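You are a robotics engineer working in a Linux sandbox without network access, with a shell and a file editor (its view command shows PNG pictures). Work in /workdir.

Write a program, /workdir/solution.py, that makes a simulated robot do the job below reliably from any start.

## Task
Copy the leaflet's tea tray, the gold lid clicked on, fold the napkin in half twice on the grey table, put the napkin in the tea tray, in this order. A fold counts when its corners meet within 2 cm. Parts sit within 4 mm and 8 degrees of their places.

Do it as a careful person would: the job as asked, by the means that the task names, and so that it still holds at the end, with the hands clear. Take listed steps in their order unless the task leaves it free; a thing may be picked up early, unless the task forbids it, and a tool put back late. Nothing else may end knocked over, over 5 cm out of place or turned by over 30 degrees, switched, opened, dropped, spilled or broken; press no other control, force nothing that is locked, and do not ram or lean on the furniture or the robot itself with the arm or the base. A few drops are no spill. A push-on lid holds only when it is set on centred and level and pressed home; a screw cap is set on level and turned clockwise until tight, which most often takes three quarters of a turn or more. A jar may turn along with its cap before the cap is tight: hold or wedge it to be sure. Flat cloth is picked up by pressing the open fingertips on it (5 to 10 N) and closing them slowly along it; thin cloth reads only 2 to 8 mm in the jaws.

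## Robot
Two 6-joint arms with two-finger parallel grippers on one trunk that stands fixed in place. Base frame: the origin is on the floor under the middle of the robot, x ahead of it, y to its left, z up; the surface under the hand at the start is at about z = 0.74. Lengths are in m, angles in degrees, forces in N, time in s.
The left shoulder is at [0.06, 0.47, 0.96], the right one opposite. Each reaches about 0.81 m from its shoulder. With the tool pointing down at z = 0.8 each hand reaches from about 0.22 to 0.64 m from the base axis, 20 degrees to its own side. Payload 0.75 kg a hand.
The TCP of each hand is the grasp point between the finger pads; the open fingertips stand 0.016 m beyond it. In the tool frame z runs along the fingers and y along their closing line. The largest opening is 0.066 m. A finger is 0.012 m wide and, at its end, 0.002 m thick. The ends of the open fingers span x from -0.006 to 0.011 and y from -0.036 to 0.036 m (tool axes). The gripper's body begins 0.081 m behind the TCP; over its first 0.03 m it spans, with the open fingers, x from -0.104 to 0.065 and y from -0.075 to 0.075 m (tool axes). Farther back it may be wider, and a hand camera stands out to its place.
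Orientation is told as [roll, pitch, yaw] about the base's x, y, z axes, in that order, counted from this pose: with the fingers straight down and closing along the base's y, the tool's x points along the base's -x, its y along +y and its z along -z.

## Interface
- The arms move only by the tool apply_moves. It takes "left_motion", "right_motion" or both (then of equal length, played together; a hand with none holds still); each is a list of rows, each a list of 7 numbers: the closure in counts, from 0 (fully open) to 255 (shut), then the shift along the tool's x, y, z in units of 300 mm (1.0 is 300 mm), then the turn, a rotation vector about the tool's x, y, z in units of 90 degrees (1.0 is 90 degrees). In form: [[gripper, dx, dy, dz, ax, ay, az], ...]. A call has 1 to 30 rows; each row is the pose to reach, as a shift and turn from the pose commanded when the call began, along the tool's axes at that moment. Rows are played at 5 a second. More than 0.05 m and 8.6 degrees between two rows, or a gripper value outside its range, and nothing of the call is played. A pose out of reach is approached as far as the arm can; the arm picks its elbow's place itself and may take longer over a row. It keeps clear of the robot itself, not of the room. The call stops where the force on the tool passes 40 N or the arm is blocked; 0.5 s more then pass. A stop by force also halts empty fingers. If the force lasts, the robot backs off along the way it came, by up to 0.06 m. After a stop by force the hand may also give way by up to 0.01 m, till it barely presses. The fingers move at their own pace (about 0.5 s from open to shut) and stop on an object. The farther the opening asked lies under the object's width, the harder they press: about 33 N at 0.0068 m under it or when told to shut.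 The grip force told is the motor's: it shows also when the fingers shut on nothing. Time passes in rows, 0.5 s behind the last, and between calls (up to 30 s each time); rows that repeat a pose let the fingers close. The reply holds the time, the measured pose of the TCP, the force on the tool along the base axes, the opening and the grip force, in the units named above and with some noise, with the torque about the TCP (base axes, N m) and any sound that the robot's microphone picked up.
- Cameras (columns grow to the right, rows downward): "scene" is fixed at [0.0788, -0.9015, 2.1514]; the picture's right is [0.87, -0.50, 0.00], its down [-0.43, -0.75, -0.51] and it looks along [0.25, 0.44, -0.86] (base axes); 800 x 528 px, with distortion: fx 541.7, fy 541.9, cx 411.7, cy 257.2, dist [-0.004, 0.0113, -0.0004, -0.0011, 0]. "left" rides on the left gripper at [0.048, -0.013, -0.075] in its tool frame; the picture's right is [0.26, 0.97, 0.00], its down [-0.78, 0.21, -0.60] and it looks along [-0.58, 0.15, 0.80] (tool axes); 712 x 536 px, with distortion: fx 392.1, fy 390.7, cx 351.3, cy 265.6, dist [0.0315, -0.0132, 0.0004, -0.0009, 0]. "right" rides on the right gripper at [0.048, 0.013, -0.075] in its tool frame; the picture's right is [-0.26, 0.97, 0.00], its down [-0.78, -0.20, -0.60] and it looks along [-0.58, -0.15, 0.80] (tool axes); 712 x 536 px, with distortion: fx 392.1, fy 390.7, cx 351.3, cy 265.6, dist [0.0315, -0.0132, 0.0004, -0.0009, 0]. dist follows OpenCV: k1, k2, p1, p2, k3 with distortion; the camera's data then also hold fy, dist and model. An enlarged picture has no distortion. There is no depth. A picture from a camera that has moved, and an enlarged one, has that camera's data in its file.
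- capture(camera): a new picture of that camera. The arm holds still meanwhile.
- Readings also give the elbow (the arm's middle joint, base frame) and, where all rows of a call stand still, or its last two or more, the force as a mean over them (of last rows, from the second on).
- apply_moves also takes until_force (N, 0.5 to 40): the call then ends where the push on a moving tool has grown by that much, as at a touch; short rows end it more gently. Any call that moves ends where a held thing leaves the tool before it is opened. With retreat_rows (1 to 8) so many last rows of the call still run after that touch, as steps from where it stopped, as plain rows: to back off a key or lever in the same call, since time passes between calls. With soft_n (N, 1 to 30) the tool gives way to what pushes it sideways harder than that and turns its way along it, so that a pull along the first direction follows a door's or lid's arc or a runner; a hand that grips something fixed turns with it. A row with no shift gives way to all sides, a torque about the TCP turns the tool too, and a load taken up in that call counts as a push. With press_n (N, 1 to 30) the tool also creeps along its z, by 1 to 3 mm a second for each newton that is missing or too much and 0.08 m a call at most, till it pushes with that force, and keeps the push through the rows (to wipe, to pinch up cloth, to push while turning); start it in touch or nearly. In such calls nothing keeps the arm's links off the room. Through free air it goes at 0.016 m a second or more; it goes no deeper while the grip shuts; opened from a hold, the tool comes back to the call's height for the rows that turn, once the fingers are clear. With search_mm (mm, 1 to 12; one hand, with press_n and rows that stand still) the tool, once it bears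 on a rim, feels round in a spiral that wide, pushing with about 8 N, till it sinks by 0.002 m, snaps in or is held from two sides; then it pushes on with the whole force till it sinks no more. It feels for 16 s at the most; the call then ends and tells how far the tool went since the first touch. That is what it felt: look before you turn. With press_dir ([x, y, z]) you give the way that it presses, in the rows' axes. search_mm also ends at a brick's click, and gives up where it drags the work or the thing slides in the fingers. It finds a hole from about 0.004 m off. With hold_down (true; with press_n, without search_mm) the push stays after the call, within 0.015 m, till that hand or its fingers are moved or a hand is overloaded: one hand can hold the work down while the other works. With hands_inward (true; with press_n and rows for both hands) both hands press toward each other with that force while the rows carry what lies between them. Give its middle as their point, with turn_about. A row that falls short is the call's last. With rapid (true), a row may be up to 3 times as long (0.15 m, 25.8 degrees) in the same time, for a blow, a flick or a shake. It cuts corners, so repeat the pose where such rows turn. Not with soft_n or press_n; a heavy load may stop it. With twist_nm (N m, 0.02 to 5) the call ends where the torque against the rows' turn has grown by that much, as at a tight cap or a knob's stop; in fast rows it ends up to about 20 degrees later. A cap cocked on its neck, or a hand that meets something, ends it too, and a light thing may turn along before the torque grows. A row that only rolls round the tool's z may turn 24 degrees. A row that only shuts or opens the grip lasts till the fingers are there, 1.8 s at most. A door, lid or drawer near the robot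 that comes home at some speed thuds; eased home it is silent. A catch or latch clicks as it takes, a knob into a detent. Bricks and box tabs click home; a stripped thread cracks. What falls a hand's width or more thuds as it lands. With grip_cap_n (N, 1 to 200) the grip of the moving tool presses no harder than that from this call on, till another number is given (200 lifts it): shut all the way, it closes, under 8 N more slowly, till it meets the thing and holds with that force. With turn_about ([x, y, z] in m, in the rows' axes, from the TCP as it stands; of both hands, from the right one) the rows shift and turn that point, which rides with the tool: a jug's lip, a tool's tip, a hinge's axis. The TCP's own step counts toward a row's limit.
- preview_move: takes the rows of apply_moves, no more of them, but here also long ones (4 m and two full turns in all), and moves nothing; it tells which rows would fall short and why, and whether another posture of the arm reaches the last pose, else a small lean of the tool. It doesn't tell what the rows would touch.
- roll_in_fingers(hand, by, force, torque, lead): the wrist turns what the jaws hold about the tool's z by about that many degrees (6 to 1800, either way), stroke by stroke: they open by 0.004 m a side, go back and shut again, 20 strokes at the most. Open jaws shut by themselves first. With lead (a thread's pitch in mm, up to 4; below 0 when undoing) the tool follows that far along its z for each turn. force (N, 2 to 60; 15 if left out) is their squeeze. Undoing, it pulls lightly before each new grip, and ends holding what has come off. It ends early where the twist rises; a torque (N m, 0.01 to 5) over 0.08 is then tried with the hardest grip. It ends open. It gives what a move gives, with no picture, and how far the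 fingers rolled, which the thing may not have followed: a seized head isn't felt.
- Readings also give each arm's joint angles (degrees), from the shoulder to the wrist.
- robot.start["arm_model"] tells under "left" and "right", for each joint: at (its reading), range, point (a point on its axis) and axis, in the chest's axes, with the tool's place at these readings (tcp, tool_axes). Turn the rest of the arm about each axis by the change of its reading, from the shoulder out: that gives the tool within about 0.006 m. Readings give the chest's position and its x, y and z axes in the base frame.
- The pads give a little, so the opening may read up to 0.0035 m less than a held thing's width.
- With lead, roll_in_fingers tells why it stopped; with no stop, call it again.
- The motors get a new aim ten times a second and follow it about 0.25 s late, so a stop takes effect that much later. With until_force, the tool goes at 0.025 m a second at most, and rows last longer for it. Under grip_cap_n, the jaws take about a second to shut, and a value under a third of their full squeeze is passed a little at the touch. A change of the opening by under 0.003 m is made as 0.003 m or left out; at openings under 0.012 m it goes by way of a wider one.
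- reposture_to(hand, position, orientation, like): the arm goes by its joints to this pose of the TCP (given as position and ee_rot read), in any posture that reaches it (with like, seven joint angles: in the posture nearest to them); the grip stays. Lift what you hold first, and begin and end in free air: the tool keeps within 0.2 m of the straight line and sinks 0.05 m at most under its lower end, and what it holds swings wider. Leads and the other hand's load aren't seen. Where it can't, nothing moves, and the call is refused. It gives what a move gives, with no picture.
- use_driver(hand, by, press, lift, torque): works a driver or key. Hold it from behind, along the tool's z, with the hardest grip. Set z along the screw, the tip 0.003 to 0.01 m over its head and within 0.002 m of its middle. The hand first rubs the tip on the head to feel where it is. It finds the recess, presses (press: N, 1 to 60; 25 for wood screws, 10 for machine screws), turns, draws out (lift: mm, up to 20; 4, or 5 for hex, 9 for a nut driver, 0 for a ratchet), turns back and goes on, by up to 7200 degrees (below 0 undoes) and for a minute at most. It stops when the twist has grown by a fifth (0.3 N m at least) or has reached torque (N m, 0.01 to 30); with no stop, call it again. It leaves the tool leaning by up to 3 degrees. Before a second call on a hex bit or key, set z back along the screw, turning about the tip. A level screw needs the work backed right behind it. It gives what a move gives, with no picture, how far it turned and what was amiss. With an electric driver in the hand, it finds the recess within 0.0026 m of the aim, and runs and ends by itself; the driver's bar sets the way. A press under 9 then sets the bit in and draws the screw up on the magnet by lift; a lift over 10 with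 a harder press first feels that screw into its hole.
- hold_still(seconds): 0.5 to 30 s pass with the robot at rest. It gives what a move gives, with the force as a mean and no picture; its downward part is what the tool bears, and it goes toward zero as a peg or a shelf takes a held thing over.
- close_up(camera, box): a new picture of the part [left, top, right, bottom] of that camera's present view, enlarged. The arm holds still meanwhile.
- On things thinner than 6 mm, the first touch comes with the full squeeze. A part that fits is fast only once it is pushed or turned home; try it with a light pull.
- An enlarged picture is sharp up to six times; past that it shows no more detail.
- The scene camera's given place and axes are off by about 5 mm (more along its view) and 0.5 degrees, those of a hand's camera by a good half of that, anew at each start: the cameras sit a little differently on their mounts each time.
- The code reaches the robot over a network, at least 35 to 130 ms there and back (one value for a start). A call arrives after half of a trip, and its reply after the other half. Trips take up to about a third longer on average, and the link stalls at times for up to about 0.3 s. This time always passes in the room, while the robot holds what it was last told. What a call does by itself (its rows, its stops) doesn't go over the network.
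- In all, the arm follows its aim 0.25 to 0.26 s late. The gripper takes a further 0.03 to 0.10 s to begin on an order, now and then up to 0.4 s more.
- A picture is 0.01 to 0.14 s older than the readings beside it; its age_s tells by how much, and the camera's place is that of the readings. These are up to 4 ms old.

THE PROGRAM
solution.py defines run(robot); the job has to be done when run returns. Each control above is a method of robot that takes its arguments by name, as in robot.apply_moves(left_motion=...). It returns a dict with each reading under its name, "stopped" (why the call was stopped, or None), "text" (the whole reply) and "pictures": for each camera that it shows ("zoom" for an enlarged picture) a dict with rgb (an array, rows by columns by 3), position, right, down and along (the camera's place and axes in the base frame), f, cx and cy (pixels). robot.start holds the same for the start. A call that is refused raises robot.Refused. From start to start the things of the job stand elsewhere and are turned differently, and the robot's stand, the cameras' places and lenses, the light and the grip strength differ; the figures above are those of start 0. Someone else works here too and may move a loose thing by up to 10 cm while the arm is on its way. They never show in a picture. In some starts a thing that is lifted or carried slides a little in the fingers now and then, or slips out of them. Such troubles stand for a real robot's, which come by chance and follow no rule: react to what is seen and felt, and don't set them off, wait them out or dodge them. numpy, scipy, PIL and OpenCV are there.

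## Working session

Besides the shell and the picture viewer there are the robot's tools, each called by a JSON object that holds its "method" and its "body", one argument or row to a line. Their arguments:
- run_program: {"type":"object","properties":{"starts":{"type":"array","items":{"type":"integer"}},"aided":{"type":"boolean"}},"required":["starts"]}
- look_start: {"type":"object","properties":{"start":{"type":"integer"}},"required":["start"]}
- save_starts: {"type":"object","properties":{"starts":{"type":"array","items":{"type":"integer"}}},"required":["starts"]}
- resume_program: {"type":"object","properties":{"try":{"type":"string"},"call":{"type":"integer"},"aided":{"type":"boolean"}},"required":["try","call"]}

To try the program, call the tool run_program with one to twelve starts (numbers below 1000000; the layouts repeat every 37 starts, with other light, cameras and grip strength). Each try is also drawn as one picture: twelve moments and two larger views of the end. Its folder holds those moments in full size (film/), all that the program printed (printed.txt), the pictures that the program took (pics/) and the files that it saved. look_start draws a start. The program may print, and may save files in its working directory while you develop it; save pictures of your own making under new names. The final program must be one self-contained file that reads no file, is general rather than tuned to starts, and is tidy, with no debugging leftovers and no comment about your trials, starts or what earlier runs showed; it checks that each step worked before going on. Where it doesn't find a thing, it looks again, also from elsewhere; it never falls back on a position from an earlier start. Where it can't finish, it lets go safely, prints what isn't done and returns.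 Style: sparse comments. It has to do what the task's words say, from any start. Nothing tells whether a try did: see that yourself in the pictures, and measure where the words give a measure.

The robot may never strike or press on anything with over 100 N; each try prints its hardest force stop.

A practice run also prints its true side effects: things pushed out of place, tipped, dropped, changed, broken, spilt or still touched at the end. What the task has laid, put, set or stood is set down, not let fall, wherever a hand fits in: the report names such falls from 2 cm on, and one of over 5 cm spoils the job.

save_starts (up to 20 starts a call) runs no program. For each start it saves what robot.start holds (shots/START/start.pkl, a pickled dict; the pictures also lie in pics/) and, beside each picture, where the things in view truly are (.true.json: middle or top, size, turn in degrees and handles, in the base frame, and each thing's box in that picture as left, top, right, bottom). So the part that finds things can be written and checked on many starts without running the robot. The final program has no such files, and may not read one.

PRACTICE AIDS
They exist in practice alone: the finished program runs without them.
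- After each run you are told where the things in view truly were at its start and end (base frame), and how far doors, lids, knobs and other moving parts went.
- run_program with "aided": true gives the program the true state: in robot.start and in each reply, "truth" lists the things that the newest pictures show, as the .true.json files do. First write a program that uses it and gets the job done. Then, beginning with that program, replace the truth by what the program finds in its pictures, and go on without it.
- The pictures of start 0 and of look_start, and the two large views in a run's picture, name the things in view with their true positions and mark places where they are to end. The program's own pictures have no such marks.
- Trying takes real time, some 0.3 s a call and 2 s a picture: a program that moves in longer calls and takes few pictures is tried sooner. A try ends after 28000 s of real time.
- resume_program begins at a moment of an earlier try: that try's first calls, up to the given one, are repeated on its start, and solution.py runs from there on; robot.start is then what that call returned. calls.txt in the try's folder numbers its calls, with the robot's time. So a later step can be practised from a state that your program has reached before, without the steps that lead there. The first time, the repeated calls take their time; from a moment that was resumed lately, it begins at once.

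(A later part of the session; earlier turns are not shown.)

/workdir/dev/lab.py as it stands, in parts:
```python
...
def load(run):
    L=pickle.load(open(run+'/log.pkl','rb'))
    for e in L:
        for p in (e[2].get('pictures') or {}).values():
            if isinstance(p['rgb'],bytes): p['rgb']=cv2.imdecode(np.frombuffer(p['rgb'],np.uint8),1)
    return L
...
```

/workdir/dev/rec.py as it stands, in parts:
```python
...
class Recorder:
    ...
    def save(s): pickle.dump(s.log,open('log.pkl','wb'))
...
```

```bash
cd /workdir; cat src/d_job.py
```

```text
PARTS_AREA = (0.2, 0.0), (0.84, 0.66)


def clearance(points, things):
    """The least distance from points to the things, taken as cylinders."""
    least = 1.0
    for thing in things:
        offsets = points - thing.place
        z = offsets @ thing.axis
        out = np.sqrt(np.maximum((offsets ** 2).sum(-1) - z ** 2, 0)) - thing.kind.radius
        up = np.maximum(z - thing.kind.height, -z)
        least = min(least, np.where((out > 0) & (up > 0), np.hypot(out, up), np.maximum(out, up)).min())
    return least


class Held:
    """A part in the fingers, with its pose in the tool frame."""

    def __init__(self, kind, local):
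        self.kind, self.local = kind, local

    def seen_from(self, tool):
        fit = Fit(*compose(tool, self.local))
        fit.kind = self.kind
        return fit

    def tool_for(self, place, axis, axes):
        """The tool's pose, as near the given axes as can be, that stands the part on a place."""
        axes = swing(axes @ self.local[1][:, 2], axis) @ axes
        return place - axes @ self.local[0], axes


class Bench:
    """The two arms and what they know of the table."""

    def __init__(self, robot):
        readings = dict(robot.start)
        self.left, self.right = self.arms = [Arm(robot, readings, side) for side in ("left", "right")]
        self.tray = Thing(None)
        self.loose, self.placed, self.landmarks = [], [], [self.tray]

    def calibrate(self):
        calibrate(self.arms, self.landmarks)

    def doubt(self, arm):
        """How far the tilt of the arm's camera may be off."""
        count = sum(1 if thing.kind else 3 for thing in self.landmarks for look in thing.looks if look[0] is arm)
        return 0.05 if count < 8 else 0.02

    def obstacles(self, but=None):
        return [thing for thing in self.loose + self.placed if thing is not but]

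    def free(self, pose):
        """Whether the open hand at that pose keeps off the things, the tray and the robot's own body."""
        points = pose[0] + hand_points(FULL_OPENING) @ pose[1].T
        over_tray = np.all(abs((points - self.tray.place) @ self.tray.axes[:, :2]) < TRAY_HALF + 0.01, 1)
        return clearance(points, self.obstacles()) > 0.01 and np.all(points[over_tray, 2] > TABLE_Z + TRAY_HEIGHT + 0.01) and points[:, 0].min() > 0.165

    def route(self, arm, goal, margin=0.014):
        """The lowest way to a pose, up, across and down, that keeps the hand and its load off everything."""
        start, points = arm.pose(), hand_points(FULL_OPENING if arm.held is None else arm.read("opening"))
        if arm.held:
            points = np.vstack([points, arm.held.local[0] + body_points(arm.held.kind) @ arm.held.local[1].T])
        across = np.cross(unit(at(goal[0] - start[0], 0)), UP)
        middle = turn(turn_vector(goal[1] @ start[1].T) / 2) @ start[1]
        for lift in np.arange(0, 0.2, 0.015):
            for aside in (0, 0.05, -0.05, 0.1, -0.1):
                lows = [TABLE_Z + TRAY_HEIGHT * (p[1] < -0.1) + 0.012 - (points @ axes.T)[:, 2].min() + lift for p, axes in (start, goal)]
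                ends = [(at(p, max(p[2], *lows)), axes) for p, axes in (start, goal)]
                stops = [ends[0]] + [((ends[0][0] + ends[1][0]) / 2 + aside * across, middle)] * bool(aside) + [ends[1]]
                poses = arm.line(stops[1:], 0.02, stops[0])
                if all(arm.reaches(*pose) and pose[0][0] > 0.23 for pose in poses):
                    if clearance(np.vstack([p + points @ axes.T for p, axes in poses[1:-1] or poses]), self.obstacles()) > margin:
                        return stops[int(norm(ends[0][0] - start[0]) < 0.002):] + [goal] * bool(norm(ends[1][0] - goal[0]) > 1e-6)
        return None

    def travel(self, arm, goal):
        stops = self.route(arm, goal) or self.route(arm, goal, 0.002)
        if stops is None:
            stops = [(at(arm.pose()[0], max(arm.pose()[0][2], 0.95)), arm.pose()[1]), self.rest_pose(arm, 0.97),
                     (at(goal[0], max(goal[0][2], 0.95)), goal[1]), goal]
        reply = arm.move(*stops)
        self.check_hold(arm)
        if reply["stopped"]:
            raise Trouble(f"the {arm.side} arm was stopped on its way: {reply['stopped']}")

    def check_hold(self, arm):
        if arm.held and arm.read("opening") < arm.held.kind.width * 0.6 - 0.004:
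            name, arm.held = arm.held.kind.name, None
            raise Trouble(f"the {name} slipped out")

    @staticmethod
    def rest_pose(arm, z=0.95):
        return np.array([0.42, 0.33 * arm.outward, z]), hand_axes(-20 * arm.outward)

    def park(self, arm):
        if arm.pose()[0][1] * arm.outward < 0.25:
            self.travel(arm, self.rest_pose(arm))

    @staticmethod
    def view_pose(arm, point, distance, swivel=0):
        """A pose from which the point shows clear of the fingers, from as straight above as the arm can."""
        ray = unit(np.array([0.002, 0, 0.06]) - arm.camera[0])
        for lean in range(-18, 50, 4):
            axes = hand_axes(arm.bearing(point) + swivel, lean)
            place = point - axes @ (arm.camera[0] + distance * ray)
            if arm.reaches(place, axes, 0.01) and place[0] > 0.24:
                return place, axes
        return None

    def notice(self, view, low, high):
        """Enters the loose parts that a picture shows within an area."""
        doubt = self.doubt(view.arm)
        wanted = list(PARTS)
        for thing in self.placed + [view.arm.held] * bool(view.arm.held):
            wanted.remove(thing.kind)
        seen = []
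        for fit in view.find_parts(dict.fromkeys(wanted), low, high, doubt, self.placed):
            if any(norm((fit.place - thing.place)[:2]) < 0.035 for thing in self.placed):
                continue
            same = [thing for thing in self.loose if thing.kind is fit.kind and thing not in seen]
            same.sort(key=lambda thing: norm((thing.place - fit.place)[:2]))
            known = same and any(look[0] is view.arm for look in same[0].looks)
            if same and norm((same[0].place - fit.place)[:2]) < (0.004 + 1.6 * doubt * norm(fit.place - view.eye) + 0.015 * (not known)):
                thing = same[0]
            else:
                if same and len(same) + sum(thing.kind is fit.kind for thing in seen) >= wanted.count(fit.kind):
                    self.loose.remove(same[0])
                thing = Thing(fit.kind)
                self.loose.append(thing)
                self.landmarks.append(thing)
            thing.seen(view, fit)
            seen.append(thing)
        self.calibrate()
        return seen

    def search(self, arm, low, high, found, distance=0.36):
        """Looks over an area, from the pose that shows most that is unseen, till found() or all is seen."""
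        cells = np.array([(x, y, TABLE_Z + 0.02) for x in np.arange(low[0], high[0], 0.025) for y in np.arange(low[1], high[1], 0.025)])
        need = np.ones(len(cells))
        poses = [self.view_pose(arm, cell, distance, swivel) for cell in cells[::11] for swivel in (-35, 0, 35)]
        poses = [pose for pose in poses if pose]
        steep = [unit(compose(pose, arm.camera)[0] - cells)[:, 2] for pose in poses]
        shown = [(arm.margins(pose, cells) > 0.03) * np.clip(3 * sine - 1.6, 0, 0.9) for pose, sine in zip(poses, steep)]
        for _ in range(10):
            if found() or not poses:
                break
            gains = np.array(shown) @ need
            best = int(np.argmax(gains))
            if gains[best] < 4:
                break
            need *= 1 - shown.pop(best)
            self.travel(arm, poses.pop(best))
            self.notice(arm.look(), low, high)
        return found()

    def find_tray(self):
        arm = self.right
        for point in ((0.45, -0.38), (0.5, -0.28), (0.5, -0.5), (0.38, -0.2), (0.58, -0.4)):
            self.travel(arm, self.view_pose(arm, at(point, TABLE_Z), 0.38))
            view = arm.look()
            fit = view.find_tray(self.doubt(arm))
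            if fit and fit.share > 0.6 and fit.count > 200:
                self.tray.seen(view, fit)
                self.calibrate()
                break
        else:
            raise Trouble("the tray was not found")
        for offset, distance, swivel in (((0.08, -0.06), 0.22, -30), ((0.08, 0.09), 0.2, 25)):
            pose = self.view_pose(arm, self.tray.place + self.tray.axes @ at(offset, TRAY_HEIGHT), distance, swivel)
            if pose:
                self.travel(arm, pose)
                self.see_tray(arm.look(), 2)

    def see_tray(self, view, slack=1.0):
        things = self.obstacles() + ([view.arm.held.seen_from(view.tool)] if view.arm.held else [])
        mark = self.tray.axes.T @ (view.tool[0] - self.tray.place) * [1, 1, 0]

        def edges(place, axes, eye):
            return tray_edges(place - axes @ mark, axes, eye)

        spread = np.array([0.003, 0.003, 0.002, 0.008, 0.008, 0.01]) * slack
        fit = view.fit(edges, self.tray.place + self.tray.axes @ mark, self.tray.axes, spread, things, TRAY_TINT)
        fit.place = fit.place - fit.axes @ mark
        if fit.share < 0.45 or fit.count < 30:
            return None
        if fit.count > 100:
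            self.tray.seen(view, fit)
            self.calibrate()
        return fit

    @staticmethod
    def grasp_pose(kind, place, heading, lean):
        axes = hand_axes(heading, lean)
        return place + max(kind.grasp, 0.003 + 0.006 * abs(np.sin(np.radians(lean)))) * UP - axes @ PINCH, axes

    def grasp_costs(self, arm, kind, place, lean, opening, things):
        """For each heading at which the hand can hold the part at that place: (cost, heading)."""
        points, costs = hand_points(opening), []
        for swivel in range(-120, 121, 10):
            tool, axes = self.grasp_pose(kind, place, arm.bearing(place) + swivel, lean)
            if arm.reaches(tool, axes, 0.008) and arm.reaches(tool + 0.04 * UP, axes, 0.004):
                hand = tool + points @ axes.T
                room = clearance(np.vstack([hand, hand + 0.025 * UP, hand - 0.03 * axes[:, 2]]), things)
                if room > 0.001 and hand[points[:, 2] < 0, 2].min() > TABLE_Z + 0.008:
                    tight = max(0.016 - room, 0) / 0.003
                    straight = max(0.45 - inverse(arm.side, tool, axes)[4], 0) / 0.1
                    stretch = max(arm.span(tool, axes) - 0.57, 0) / 0.015
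                    costs.append((tight ** 2 + straight ** 2 + stretch ** 2 + (swivel / 60) ** 2, arm.bearing(place) + swivel))
        return costs

    def plan(self, arm, thing, goals):
        """The lean and headings with which the arm takes the part and sets it on one of the goals (place, cost)."""
        kind, things, best = thing.kind, self.obstacles(thing), None
        for lean in (0, 5, 10, 15, 20, 25, 30, 35, 40, 45, 50):
            if best and best[0] < (lean / 14) ** 2:
                break
            takes = self.grasp_costs(arm, kind, thing.place, lean, min(kind.width + 0.02, FULL_OPENING), things)
            for place, cost in goals if takes else ():
                near = [other for other in things if norm((other.place - place)[:2]) > 0.01]
                for put, heading in self.grasp_costs(arm, kind, place, lean, kind.width + 0.006, near):
                    total = (lean / 14) ** 2 + min(takes)[0] + cost + put
                    if best is None or total < best[0]:
                        best = total, lean, min(takes)[1], place, heading
        return best and best[1:]

    def spots(self, arm, thing):
        """Free places between the arms where a part can wait for the other hand, with their costs."""
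        other, spots = self.arms[arm is self.left], []
        for x in (0.36, 0.39, 0.42, 0.46):
            for y in (-0.06, -0.03, 0.0, 0.03):
                place = np.array([x, y, TABLE_Z])
                room = clearance(place[None] + 0.005 * UP, self.obstacles(thing))
                inside = self.napkin_depth(place)
                if room > 0.07 and abs(inside) > 0.035:
                    stretch = max(norm((place - other.shoulder)[:2]) - 0.55, 0) / 0.025
                    spots.append((place + 0.0015 * (inside > 0) * UP, stretch ** 2 + max(0.13 - room, 0) * 30))
        return spots

    def napkin_depth(self, place):
        corners = self.napkin
        return min(cross(unit(b - a), place[:2] - a) for a, b in zip(corners, np.roll(corners, -1, 0)))

    def see_held(self, view, slack=1.0):
        held = view.arm.held
        guess = held.seen_from(view.tool)
        fit = view.fit_part(held.kind, guess.place, guess.axis, np.array([0.002, 0.002, 0.002, 0.04, 0.04, 0]) * slack)
        if fit.share < 0.5 and slack < 2:
            return self.see_held(view, 3)
        if fit.share > 0.4:
            held.local = relative(view.tool, (fit.place, fit.axes))
        LOG(f"   held {held.kind.name} share {fit.share:.2f} n {fit.count} at {np.round(held.local[0] * 1000, 1)} tilt {np.round(np.degrees(fit.axis[:2]), 1)}")
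        return fit.share > 0.4

    def take(self, arm, thing, goals):
        """Picks the part up, and returns the goal and the hand's axes for setting it down."""
        kind = thing.kind
        arm.open_to(FULL_OPENING)
        for _ in range(4):
            plan = self.plan(arm, thing, goals)
            if not plan:
                raise Trouble(f"the {arm.side} hand cannot get at the {kind.name}")
            lean, heading, goal, goal_heading = plan
            tool, axes = self.grasp_pose(kind, thing.place, heading, lean)
            back = max(kind.height - kind.grasp + 0.022, 0.04)
            above = back * UP - 0.03 * at(axes[:, 2], 0) - 0.012 * axes[:, 0]
            self.travel(arm, arm.drawn_in(tool + above, axes))
            arm.resync()
            view = arm.look()
            expected = thing.place
            seen = self.notice(view, expected[:2] - 0.13, expected[:2] + 0.13)
            same = [other for other in seen if other.kind is kind and (other is thing or thing not in self.loose)]
            if not same:
                self.loose = [other for other in self.loose if other is not thing]
                raise Trouble(f"the {kind.name} is not where it was")
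            thing = same[0]
            LOG(f"  take {kind.name} {arm.side} lean {lean} heading {heading:.0f} off {np.round((thing.last_seen()[0] - expected) * 1000, 1)}")
            if norm((thing.place - expected)[:2]) < 0.012:
                break
        else:
            raise Trouble(f"the {kind.name} does not stay put")
        place = thing.last_seen()[0]
        tool, axes = self.grasp_pose(kind, place, heading, lean)
        arm.open_to(kind.width + 0.02)
        over = tool + (kind.height - kind.grasp + 0.005) * UP
        arm.move((over, axes), step=0.015)
        arm.settle(over, axes, 0.0015, 2)
        arm.move((tool, axes), step=0.012)
        arm.settle(tool, axes, 0.0012, 2)
        LOG(f"   miss {np.round(axes.T @ (arm.pose()[0] - tool) * 1000, 1)}")
        local = relative(arm.pose(), (place, np.eye(3)))
        arm.set_opening(0)
        self.loose.remove(thing)
        LOG(f"   opening {arm.read('opening')} force {arm.read('finger_force')}")
        if abs(arm.read("opening") + 0.0015 - kind.width) > 0.005:
            arm.set_opening(kind.width + 0.02)
            arm.move((tool + above, axes), step=0.015)
            raise Trouble(f"the grasp missed the {kind.name}")
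        arm.held = Held(kind, (local[0] - [0, (local[0] + local[1][:, 2] * kind.grasp)[1], 0], local[1]))
        arm.move((tool + 0.015 * UP, axes), step=0.01)
        self.check_hold(arm)
        return goal, hand_axes(goal_heading, lean)

    def let_go(self, arm, extra):
        """Opens a little, and lifts the hand clear of the part."""
        kind, (place, axes) = arm.held.kind, arm.pose()
        arm.relax()
        arm.set_opening(kind.width + extra)
        arm.held = None
        arm.move((place + (kind.height - kind.grasp + 0.008) * UP, axes), step=0.012)
        arm.open_to(FULL_OPENING)
        arm.move((place + max(kind.height - kind.grasp + 0.03, 0.045) * UP - 0.03 * at(axes[:, 2], 0) - 0.012 * axes[:, 0], axes))
        arm.resync()

    def set_down(self, arm, place, axes):
        held = arm.held
        tool, axes = held.tool_for(place, UP, axes)
        self.travel(arm, (tool + 0.016 * UP, axes))
        self.see_held(arm.look())
        tool, axes = held.tool_for(place, UP, axes)
        arm.move((tool + 0.006 * UP, axes), (tool - 0.005 * UP, axes), step=0.004)
        self.check_hold(arm)
        LOG(f"   set down {np.round((arm.pose()[0] - tool) * 1000, 1)} F {arm.read('wrist_force')}")
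        thing = Thing(held.kind)
        thing.place = at(held.seen_from(arm.pose()).place, TABLE_Z)
        self.let_go(arm, 0.014)
        self.loose.append(thing)
        self.landmarks.append(thing)
        self.notice(arm.look(), place[:2] - 0.05, place[:2] + 0.05)

    def seat(self, arm, seat, drop, axes):
        """Sets the held part into its seat, given in the tray's frame, which it enters by drop."""
        held, tray = arm.held, (self.tray.place, self.tray.axes)
        tool, axes = held.tool_for(tray[0] + tray[1] @ seat, UP, axes)
        self.travel(arm, (tool + (drop + 0.014) * UP, axes))
        for gap in (0.005, 0.003, 0.003):
            view = arm.look()
            self.see_held(view)
            fit = self.see_tray(view)
            LOG(f"   tray {fit and (round(fit.share, 2), fit.count, np.round((fit.place + fit.axes @ seat - tray[0] - tray[1] @ seat) * 1000, 1))}")
            if fit:
                local = relative(view.tool, (fit.place, fit.axes))
                tray = compose(arm.pose(), local)
            tool, axes = held.tool_for(tray[0] + tray[1] @ seat, UP, axes)
            miss = held.seen_from(arm.pose()).place - tray[0] - tray[1] @ seat
            LOG(f"   over seat {np.round(miss * 1000, 1)}")
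            if gap < 0.005 and norm(miss[:2]) < 0.001:
                break
            arm.settle(tool + (drop + gap) * UP, axes, 0.0006)
            self.check_hold(arm)
        arm.move((tool - 0.004 * UP, axes), step=0.003)
        self.check_hold(arm)
        LOG(f"   seated {np.round((arm.pose()[0] - tool) * 1000, 1)} F {arm.read('wrist_force')}")
        if arm.pose()[0][2] - tool[2] > drop / 2:
            reply = arm.feel([[arm.grip] + [0] * 6] * 3, press_n=10, search_mm=4, press_dir=(axes.T @ -UP).tolist())
            LOG(f"   searched {np.round((arm.pose()[0] - tool) * 1000, 1)} {reply['stopped']} | {reply['text'][-300:]}")
        if held.kind is GOLD_LID:
            reply = arm.feel([[arm.grip] + [0] * 6] * 10, press_n=26, press_dir=(axes.T @ -UP).tolist())
            LOG(f"   pressed {np.round((arm.pose()[0] - tool) * 1000, 1)} {reply['stopped']} | {reply['text'][-300:]}")
        self.let_go(arm, 0.008)
        thing = Thing(held.kind, TABLE_Z + seat[2])
        thing.place = self.tray.place + self.tray.axes @ seat
        self.placed.append(thing)
        view = arm.look()
        fit = view.fit_part(held.kind, tray[0] + tray[1] @ seat, UP, [0.002, 0.002, 0.003, 0.05, 0.05, 0], self.obstacles(thing) if held.kind in (CUP, POT, CADDY) else ())
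        tray = self.see_tray(view)
        if tray:
            top = tray.axes.T @ (fit.place + fit.axes @ thing.mark - tray.place) - thing.mark
            LOG(f"   after share {fit.share:.2f} off {np.round((top - seat) * 1000, 1)} tilt {np.round(np.degrees(tray.axes.T @ fit.axis)[:2], 1)}")
            thing.seat = at(top, seat[2])
        else:
            thing.seat = seat
        return thing

    def install(self, kind, seat, drop):
        for _ in range(6):
            try:
                def found():
                    return [thing for thing in self.loose if thing.kind is kind]
                if not found() and not self.search(self.left, *PARTS_AREA, found):
                    raise Trouble(f"the {kind.name} was not found")
                thing = min(found(), key=lambda thing: thing.place[1])
                goals = [(self.tray.place + self.tray.axes @ seat, 0)]
                if norm((thing.place - self.right.shoulder)[:2]) < 0.64 and self.plan(self.right, thing, goals):
                    self.park(self.left)
                    return self.seat(self.right, seat, drop, self.take(self.right, thing, goals)[1])
                self.park(self.right)
                self.set_down(self.left, *self.take(self.left, thing, self.spots(self.left, thing)))
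            except Trouble as trouble:
                print(trouble)
        raise Trouble(f"the {kind.name} is not in its place")

    def lay_tray(self):
        floor = TRAY_HEIGHT - SOCKET_DEPTH
        cup = self.install(CUP, at(SOCKETS[0], floor), SOCKET_DEPTH)
        self.install(CUP, at(SOCKETS[1], floor), SOCKET_DEPTH)
        self.install(STRAINER, cup.seat + 0.028 * UP, 0.026)
        pot = self.install(POT, at(SOCKETS[2], floor), SOCKET_DEPTH)
        caddy = self.install(CADDY, at(SOCKETS[3], floor), SOCKET_DEPTH)
        self.install(POT_LID, pot.seat + 0.068 * UP, 0.007)
        self.install(GOLD_LID, caddy.seat + 0.056 * UP, 0.011)

    def begin(self):
        for arm in self.arms:
            arm.resync()
        self.find_tray()
        self.search(self.left, *PARTS_AREA, lambda: len(self.loose) == len(PARTS) and self.doubt(self.left) < 0.03)
```

```bash
cd /workdir; cat dev/e23.py; cat dev/m4.py; cat dev/mk.sh; cat dev/g.sh; cat dev/pt.py dev/pk.py dev/zs.py; cat dev/t_tray.py
```

```text
exec(open('/workdir/dev/lab.py').read())
def ok(side,tips,ax,m=.004):
    p=tips-ax@PINCH; q=inverse(side,p,ax); sp=norm(p-HAND*ax[:,2]-SHOULDER[side])
    return bool(sp<REACH-m and np.all(q>JOINT_LOW+8*m) and np.all(q<JOINT_HIGH-8*m)), round(float(sp),3), np.degrees(q).round().tolist()
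def axs(lean,tilt,hd=0): return turn(np.radians([tilt,0,0]))@hand_axes(hd,lean)
for y in (-.03,0.01,.05):
 for z in (.745,.81):
  for tilt in (20,28,35,42):
    print(y,z,tilt,[ok('right',np.array([.345,y,z]),axs(l,tilt)) for l in (0,10,18,30)])
exec(open('/workdir/dev/lab.py').read()); exec(open('/workdir/dev/mock.py').read()); exec(open('/workdir/dev/util.py').read())
for f in ('c_arm','d_job','e_cloth'): exec(compile(open(f'/workdir/src/{f}.py').read(),f,'exec'))
exec(compile(open('/workdir/dev/%s.py'%sys.argv[2]).read(),sys.argv[2],'exec'))
m=Mock(int(sys.argv[1])); t0=time.time()
def LOG(*a): print('[%d %.0f]'%(m.n,m.t),*a)
def zoom_at(*a): pass
def nap(*a): pass
def own(r): return None
def gaps(r,tag): LOG(tag,[(a.tips()*1000).round().tolist() for a in r.bench.arms],[round(float(np.degrees(np.arcsin(a.pose()[1][0,2])))) for a in r.bench.arms])
_grip=m.grip
def grip(h,g): _grip(h,g); m.op[h]=max(m.op[h],.002)
m.grip=grip
def rect(c,hx,hy): m.nap=np.c_[np.array(c)+box_corners([-hx,-hy],[hx,hy]),[.741]*4]
def wrap(name,after):
    f=getattr(Napkin,name)
    def g(s,*a,**k): r=f(s,*a,**k); after(*a); return r
    setattr(Napkin,name,g)
wrap('spin',lambda c,d,g,a,*k:rect(g,.1715 if k[0]>.08 else .086,.086))
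_pe=Napkin.pinch_end
def pe(s,*a):
    global orange
    o=orange; orange=lambda v,c:-np.ones(c.shape[:-1]) if c.shape[:2]==(5,5) else o(v,c)
    try: return _pe(s,*a)
    finally: orange=o
Napkin.pinch_end=pe
_di=Arm.drawn_in
def di(s,p,ax):
    q=_di(s,p,ax)
    if norm(q[0]-p)>.002: print('DRAWN IN',s.side,m.n,(p*1000).round(),round(norm(q[0]-p)*1000))
    return q
Arm.drawn_in=di
main(m)
print('real',time.time()-t0,'sim',m.t,'calls',m.n)
#!/bin/bash
cd /workdir; cat src/[a-e]_*.py dev/rec.py dev/util.py dev/$1.py > solution.py; python -c "import ast;ast.parse(open('solution.py').read())"
#!/bin/bash
# g.sh run regex
for d in /workdir/runs/$1_start*; do echo "== ${d##*start} $(grep -h VARIANT $d/log.txt | sed 's/.*VARIANT//')"; grep -E "$2" $d/log.txt | sed -E 's/ open [0-9.]+ top 0\./ ^/; s/^\[[0-9]+ [0-9]+\] +//; s/GAPS //; s/, /,/g; s/\.0\b//g' | cut -c1-${3:-110}; done
import sys,pickle,re,subprocess
# pt.py out cols width crop RUN starts "from-tag" count [cams]: the pictures from the log line with that tag on
out,cols,w,crop,run,starts,tag,count=sys.argv[1:9]; cams=sys.argv[9] if len(sys.argv)>9 else 'lrz'; spec=[]
for s in starts.split(','):
    n=[int(l[1:].split()[0]) for l in open(f'/workdir/runs/{run}_start{s}/log.txt') if re.search(tag,l)]
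    if not n: continue
    L=pickle.load(open(f'/workdir/runs/{run}_start{s}/log.pkl','rb'))
    ns=[d['n'] for name,kw,d,l in L if name in('capture','close_up') and d.get('n',0)>=n[0] and any(c[0] in cams for c in d['pictures'])][:int(count)]
    spec.append(f'{run}_{s}:'+','.join(map(str,ns)))
subprocess.run(['python','/workdir/dev/pk.py',out,cols,w,crop]+spec)
import sys,pickle,cv2,numpy as np
# pk.py out cols width crop(x0,y0,x1,y1 or -) run:lo-hi[:cam] ...
out,cols,w,crop=sys.argv[1],int(sys.argv[2]),int(sys.argv[3]),sys.argv[4]; ims=[]
for spec in sys.argv[5:]:
    p=spec.split(':'); L=pickle.load(open('/workdir/runs/%s/log.pkl'%p[0].replace('_','_start'),'rb'))
    ns=[n for r in p[1].split(',') for n in range(int(r.split('-')[0]),int(r.split('-')[-1])+1)]
    for name,kw,d,l in L:
        if d.get('n') in ns and name in('capture','close_up'):
            for c,pic in d['pictures'].items():
                if len(p)>2 and c[0] not in p[2]: continue
                im=cv2.imdecode(np.frombuffer(pic['rgb'],np.uint8),1)[:,:,::-1]
                if crop!='-' and c!='zoom': x0,y0,x1,y1=map(int,crop.split(',')); im=im[y0:y1,x0:x1]
                h=int(w*.75); s=min(w/im.shape[1],h/im.shape[0]); im=cv2.resize(im,None,fx=s,fy=s,interpolation=cv2.INTER_AREA if s<1 else cv2.INTER_CUBIC)
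                t=np.zeros((h,w,3),np.uint8); t[:min(h,im.shape[0]),:min(w,im.shape[1])]=im[:h,:w]; cv2.putText(t,'%s %d %s'%(p[0],d['n'],c[0]),(4,14),0,.45,(255,0,0),1); ims.append(t)
while len(ims)%cols: ims.append(np.zeros_like(ims[0]))
cv2.imwrite(out,np.vstack([np.hstack(ims[i:i+cols]) for i in range(0,len(ims),cols)]),[1,90]); print(len(ims))
# zs.py out run idx[,idx] [cols width]: the idx-th zoom pictures of every start of a run
import sys,glob
from PIL import Image,ImageDraw
out,run,idx=sys.argv[1:4]; cols=int(sys.argv[4]) if len(sys.argv)>4 else 5; W=int(sys.argv[5]) if len(sys.argv)>5 else 390; H=W*2//3
ims=[]
for i in map(int,idx.split(',')):
    for d in sorted(glob.glob(f'/workdir/runs/{run}_start*')):
        z=sorted(glob.glob(d+'/pics/*_zoom.png'))
        im=Image.open(z[i]).convert('RGB').resize((W,H)) if -len(z)<=i<len(z) else Image.new('RGB',(W,H))
        ImageDraw.Draw(im).text((4,4),d.split('start')[-1]+' #%d'%i,fill=(0,0,255)); ims.append(im)
m=Image.new('RGB',(cols*W,-(-len(ims)//cols)*H))
for i,im in enumerate(ims): m.paste(im,(i%cols*W,i//cols*H))
m.save(out,quality=88)
def main(robot):
    b=Bench(robot); robot.bench=b
    c=np.array([t for t in robot.truth if t['name']=='napkin'][0]['corners'])[:,:2]
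    b.napkin=c if cross(c[1]-c[0],c[2]-c[1])>0 else c[::-1]
    b.begin(robot.start)
    LOG('bias',np.degrees(b.left.bias).round(1),np.degrees(b.right.bias).round(1),[(t.kind.name,t.place.round(3)[:2].tolist(),len(t.looks)) for t in b.loose])
    b.lay_tray()
```

```bash
cd /workdir; python - <<'E'
import pickle
d=pickle.load(open('shots/12/start.pkl','rb')) if __import__('os').path.exists('shots/12/start.pkl') else None
print(d['arm_model']['right'])
E
ls runs/034_start12 runs/034_start12/film runs/034_start12/pics | head -60; python dev/zs.py dev/n054.jpg 033 0 5 390
```

```text
{'at': [55.89, 34.58, 0.0, 56.25, 0.05, 90.47, 55.43], 'range': [[-175.0, 175.0], [-104.0, 70.0], [0.0, 0.0], [2.0, 178.0], [-175.0, 175.0], [-105.0, 126.0], [-175.0, 175.0]], 'point': [[0.06, -0.47, -0.0481], [0.06, -0.47, 0.0], [0.06, -0.47, 0.0], [0.183, -0.2884, 0.2132], [0.2951, -0.1229, 0.2103], [0.3512, -0.0401, 0.2089], [0.3498, -0.042, 0.1042]], 'axis': [[0.0, 0.0, 1.0], [-0.828, 0.5608, 0.0], [0.0, 0.0, 0.0], [-0.828, 0.5608, 0.0], [0.5607, 0.8279, -0.0145], [-0.828, 0.5608, 0.0009], [-0.0135, -0.0182, -0.9997]], 'slides': [False, False, False, False, False, False, False], 'tcp': [0.3486, -0.0437, 0.0092], 'tool_axes': [[-0.9999, -0.0071, 0.0128], [-0.0073, 0.9998, -0.0181], [-0.0127, -0.0182, -0.9998]]}
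runs/034_start12:
calls.txt
film
film.png
log.pkl
log.txt
pics
printed.txt
solution.py

runs/034_start12/film:
00_0s.png
01_20s.png
02_34s.png
03_53s.png
04_73s.png
05_93s.png
06_105s.png
07_125s.png
08_161s.png
09_191s.png
10_213s.png
11_251s.png

runs/034_start12/pics:
000_left.json
000_left.png
000_right.json
000_right.png
000_scene.json
000_scene.png
005_right.json
005_right.png
007_right.json
007_right.png
010_right.json
010_right.png
012_left.json
012_left.png
015_left.json
015_left.png
019_left.json
019_left.png
021_left.json
021_left.png
025_right.json
025_right.png
029_left.json
029_left.png
031_left.json
031_left.png
035_left.json
035_left.png
038_left.json
038_left.png
040_right.json
040_right.png
079_zoom.json
079_zoom.png
082_right.json
```

```bash
cd /workdir; python - <<'E'
from PIL import Image
import glob
z=sorted(glob.glob('runs/033_start*/pics/*_zoom.png'))
print(len(z))
ims=[Image.open(f).convert('RGB').resize((480,320)) for f in sorted(glob.glob('runs/034_start12/film/*.png'))[3:12]]
m=Image.new('RGB',(1440,960))
for i,im in enumerate(ims): m.paste(im,(i%3*480,i//3*320))
m.save('dev/n055.jpg',quality=88)
print(Image.open('runs/034_start12/film/05_93s.png').size)
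E
```

```text
54
(640, 400)
```

View /workdir/dev/n055.jpg

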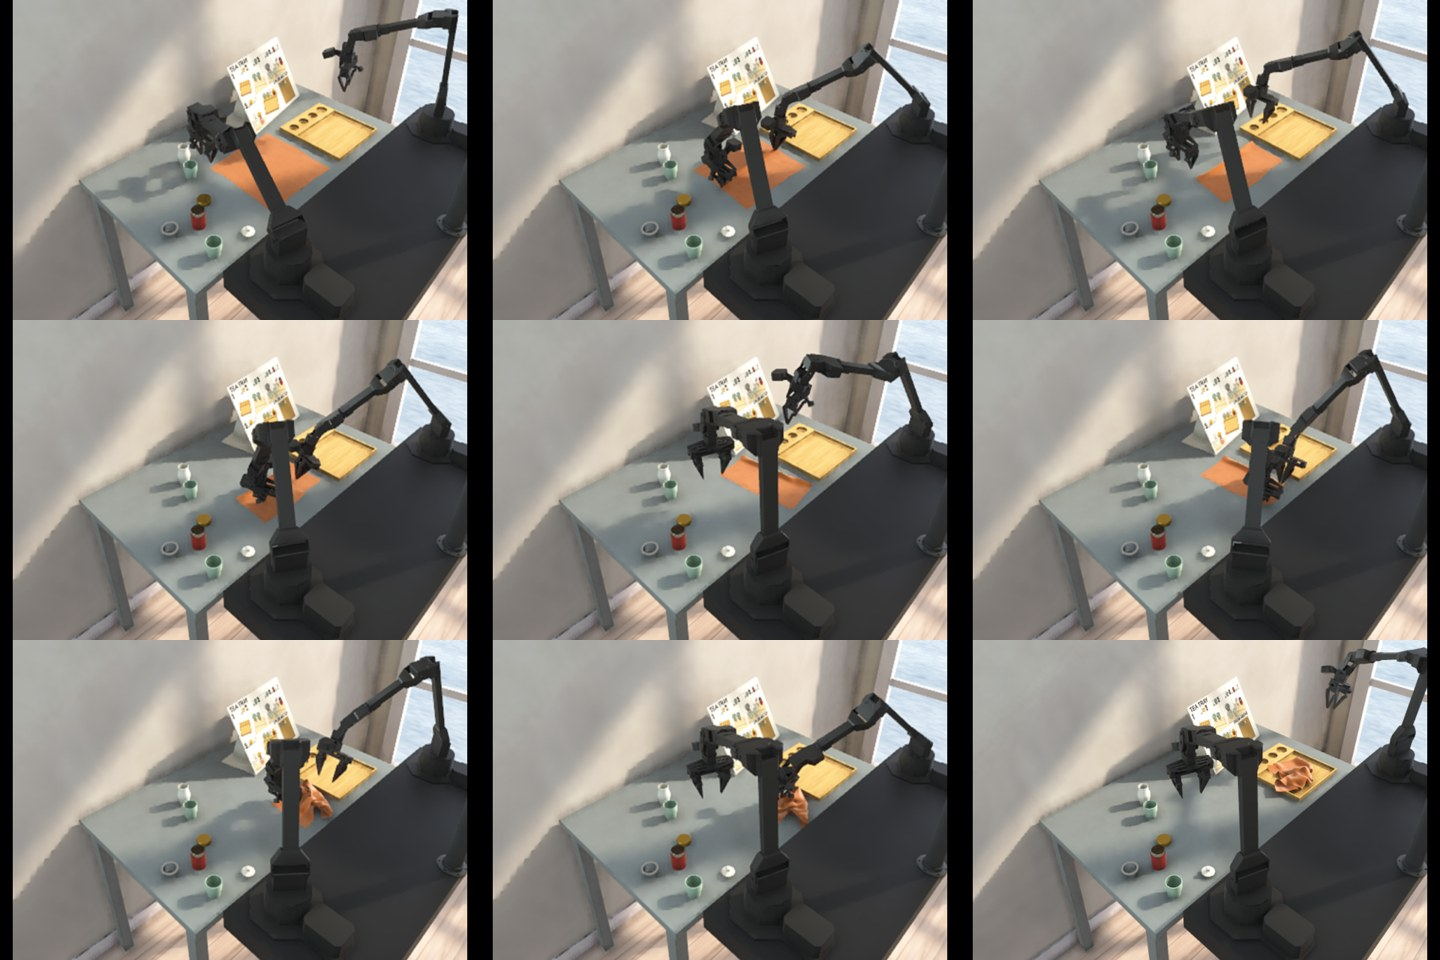

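```bash
cd /workdir; python - <<'E'
from PIL import Image
import glob
fs=['runs/034_start12/film/03_53s.png','runs/034_start12/film/07_125s.png','runs/034_start12/film/09_191s.png','runs/034_start12/film/11_251s.png','runs/034_start12/film/10_213s.png','runs/034_start12/film/00_0s.png']
bx=[(400,10,540,130),(390,30,530,150),(370,90,510,210),(420,10,560,130),(220,110,360,230),(200,40,480,260)]
m=Image.new('RGB',(1500,860))
for i,(f,b) in enumerate(zip(fs,bx)): m.paste(Image.open(f).convert('RGB').crop(b).resize((500,430),Image.LANCZOS).point(lambda v:255*(v/255)**.6),(i%3*500,i//3*430))
m.save('dev/n056.jpg',quality=88)
E
```

```text
(no output)
```

View /workdir/dev/n056.jpg

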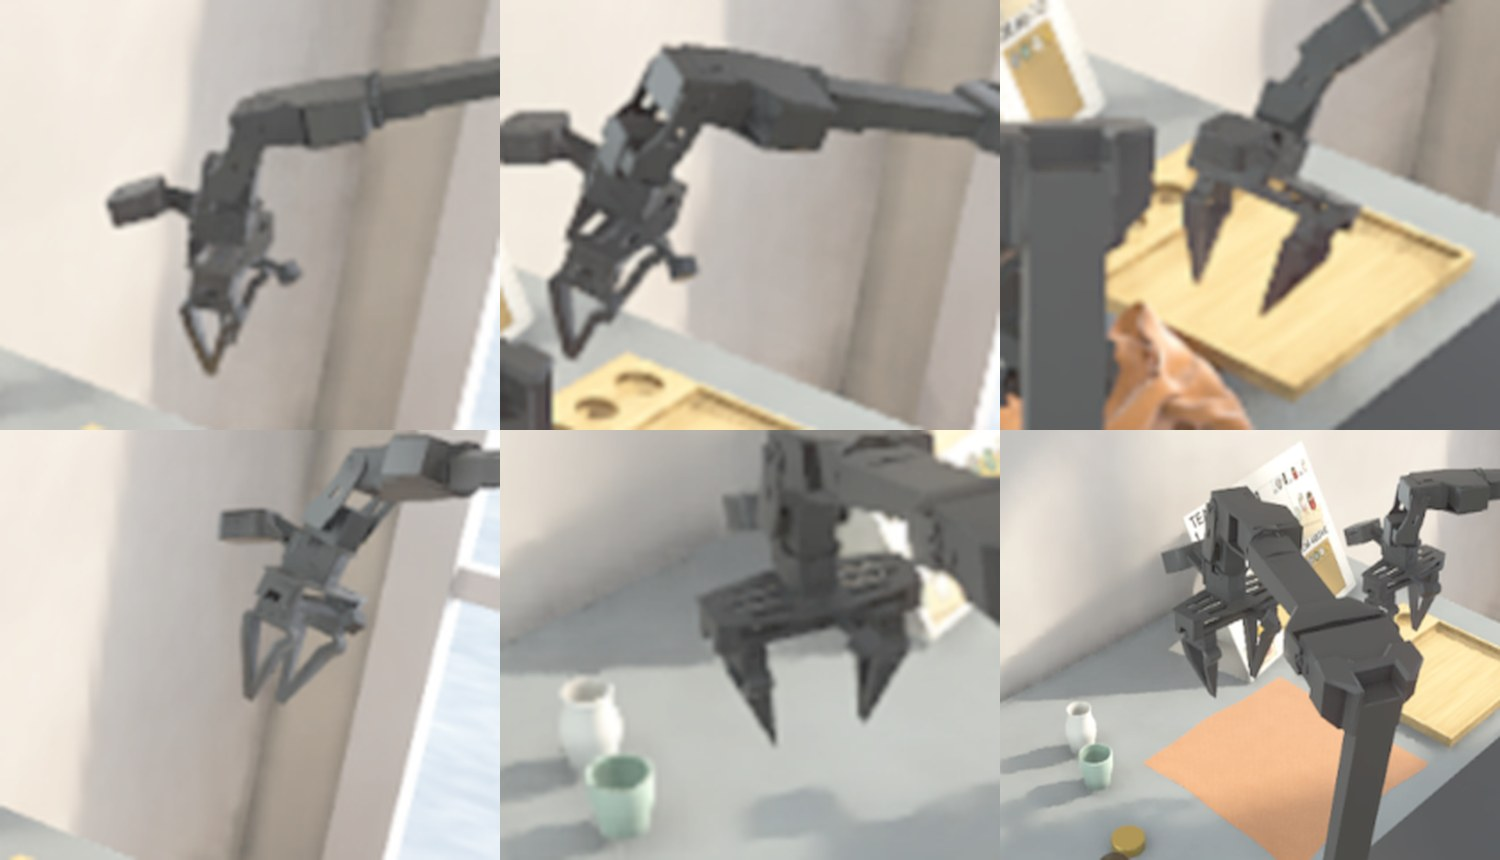

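```bash
cd /workdir; cat dev/mock.py | head -80; cat >> dev/m4.py.new <<'E'
E
rm dev/m4.py.new
```

```text
class Mock:
    class Refused(Exception): pass
    COL={CUP:((165,205,180),(70,88,78)),POT:((225,225,220),(75,72,68)),CADDY:((170,50,45),(62,51,38)),GOLD_LID:((150,120,45),(180,145,62)),POT_LID:((225,225,222),(232,232,230)),STRAINER:((172,168,170),(120,118,121))}
    def __init__(s,n,hook=None):
        d=pickle.load(open(f'/workdir/shots/{n}/start.pkl','rb')); s.rng=np.random.default_rng(n); s.t=0; s.hook=hook; s.n=0
        s.start=d; s.arm={h:Arm(s,d,h) for h in('left','right')}; s.q={h:a.joints() for h,a in s.arm.items()}; s.cmd={h:forward(h,q+joint_slack(q)[0]) for h,q in s.q.items()}
        s.bias={h:s.rng.normal(size=6)*np.radians([.3,.3,.3,1.5,1.5,1.5]) for h in s.q}; s.op={h:.066 for h in s.q}; s.held={h:None for h in s.q}; s.parts=[]
        for t in true_things(n):
            if t['name'] in NAMES: s.parts.append([NAMES[t['name']],at(t['centre'],.74),np.eye(3)])
            if t['name']=='napkin': s.nap=np.array(t['corners'])
            if t['name']=='grey table': s.table=np.array(t['top']); s.tray=at(s.table[:2]+[-.145,-.345],.74)
        if len(s.parts)<7: s.parts.append([next(k for k in PARTS if sum(p[0] is k for p in s.parts)<PARTS.count(k)),np.array([.55,.42,.74]),np.eye(3)])
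        s.truth=[dict(name='napkin',corners=s.nap.tolist())]
        s.start=dict(s.reply(),pictures={h:s.pic(h) for h in s.q},truth=s.truth)
    def tool(s,h): return forward(h,s.q[h]+s.bias[h])
    def reply(s,stopped=None):
        r=dict(stopped=stopped,text='',time=s.t)
        for h,q in s.q.items():
            p,R=forward(h,q); r.update({h+'_position':p.round(4).tolist(),h+'_ee_rot':Rotation.from_matrix(R@DOWN_AXES).as_euler('xyz',degrees=True).round(1).tolist(),h+'_opening':s.op[h],h+'_finger_force':0,h+'_wrist_force':[0,0,0],h+'_joint angles':[0]*7})
        return r
    def floor(s,P):
        k,p,R=P; z=.74; o=p[:2]-s.tray[:2]
        if np.all(abs(o)<TRAY_HALF):
            z=.746 if (np.all(o>BASIN[0]) and np.all(o<BASIN[1])) or min(norm(SOCKETS[:,:2]-o))<.003 else .758
        for Q in s.parts:
            if Q is not P and norm((Q[1]-p)[:2])<.02 and Q[1][2]<p[2]: z=max(z,Q[1][2]+{STRAINER:.028,POT_LID:.068,GOLD_LID:.056}.get(k,.05))
        return z-(body_points(k)@R.T)[:,2].min()
    def go(s,h,pose):
        if s.arm[h].span(*pose)>.6065: print('MOCK out of reach',h,s.n)
        a=inverse(h,*pose); sag,band=joint_slack(s.q[h]); s.q[h]=np.clip(s.q[h],a-sag-band,a-sag+band); s.cmd[h]=pose
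        if s.held[h]:
            P,loc=s.held[h]; P[1:]=compose(s.tool(h),loc); dz=s.floor(P)-P[1][2]
            if dz>0: p,R=forward(h,s.q[h]); s.q[h]=inverse(h,p+dz*UP,R); P[1:]=compose(s.tool(h),loc)
        t=s.tool(h); pts=t[0]+hand_points(s.op[h])@t[1].T
        if pts[:,2].min()<.741:
            p,R=forward(h,s.q[h]); s.q[h]=inverse(h,p+(.741-pts[:,2].min())*UP,R); t=s.tool(h); pts=t[0]+hand_points(s.op[h])@t[1].T
            if hand_points(s.op[h])[np.argmin(pts[:,2]),2]<.014: print('MOCK table hit',h,s.n)
        for P in s.parts:
            if not(s.held[h] and s.held[h][0] is P) and P[0].depth(P[1],P[2][:,2],pts).max()>.0015: print('MOCK hit',P[0].name,h,s.n)
    def drop(s,h):
        P=s.held[h][0]; s.held[h]=None; P[2]=axes_about(P[2][:,2]*(abs(P[2][2,2])>.9)*[0,0,1]+P[2][:,2]*[1,1,0]*(abs(P[2][2,2])<=.9)) if 0 else P[2]; P[1][2]=s.floor(P)
    def grip(s,h,g):
        want=.066*(1-g/255); t=s.tool(h)
        if s.held[h]:
            if want>s.op[h]+.002: s.drop(h); s.op[h]=want
            return
        for w in np.arange(s.op[h],want,-.0005):
            pts=t[0]+np.array([(.003,w/2*sg,z) for sg in(1,-1) for z in np.arange(0,.0151,.001)])@t[1].T
            for P in s.parts:
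                if P[0].depth(P[1],P[2][:,2],pts).max()>0:
                    loc=relative(t,(P[1],P[2])); c=relative(t,(P[1]+P[2][:,2]*P[0].height/2,P[2]))[0][1]; loc[0][1]-=c; s.held[h]=(P,loc); s.op[h]=w-2*abs(c); return
        s.op[h]=want
    def apply_moves(s,**kw):
        s.n+=1; stop=None
        for h in s.q:
            rows=kw.get(h+'_motion')
            if rows is None: continue
            assert 1<=len(rows)<=30; base=s.cmd[h]; last=base
            for r in rows:
                assert len(r)==7 and all(type(x) in(float,int) for x in r),r
                pose=compose(base,(np.array(r[1:4])*.3,turn(np.array(r[4:])*np.pi/2))); d=relative(last,pose); last=pose
                if norm(d[0])>.05*(3 if kw.get('rapid') else 1) or norm(turn_vector(d[1]))>np.radians(8.6)*(3 if kw.get('rapid') else 1): raise s.Refused('row too far')
                s.go(h,pose); s.grip(h,r[0])
                stop=s.hook and s.hook(s,h)
                if stop: break
            s.t+=len(rows)*.2+.6
        return s.reply(stop)
    def reposture_to(s,hand,position,orientation,like):
        s.go(hand,(np.array(position),Rotation.from_euler('xyz',orientation,degrees=True).as_matrix()@DOWN_AXES)); s.t+=1; return s.reply()
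    def hold_still(s,seconds): s.t+=seconds; return s.reply()
    def pic(s,h):
        t=s.tool(h); eye,A=compose(t,s.arm[h].camera); im=np.zeros((536,712,3),np.uint8); im[:]=(190,170,160)
        def poly(P,c):
            L=(np.array(P)-eye)@A; out=[]
            for a,b in zip(L,np.roll(L,-1,0)):
                if a[2]>.01: out.append(a)
                if (a[2]>.01)!=(b[2]>.01): out.append(a+(b-a)*(.01-a[2])/(b[2]-a[2]))
            if len(out)>2: L=np.array(out); cv2.fillPoly(im,[np.round((L[:,:2]/L[:,2:]*392+[351,265])*16).astype(np.int32)],tuple(map(float,c)),cv2.LINE_AA,4)
        box=lambda c,lo,hi,z:np.c_[box_corners(lo,hi)+c[:2],[z]*4]
        a=np.linspace(0,2*np.pi,40,endpoint=False); C=np.c_[np.cos(a),np.sin(a),0*a]
```

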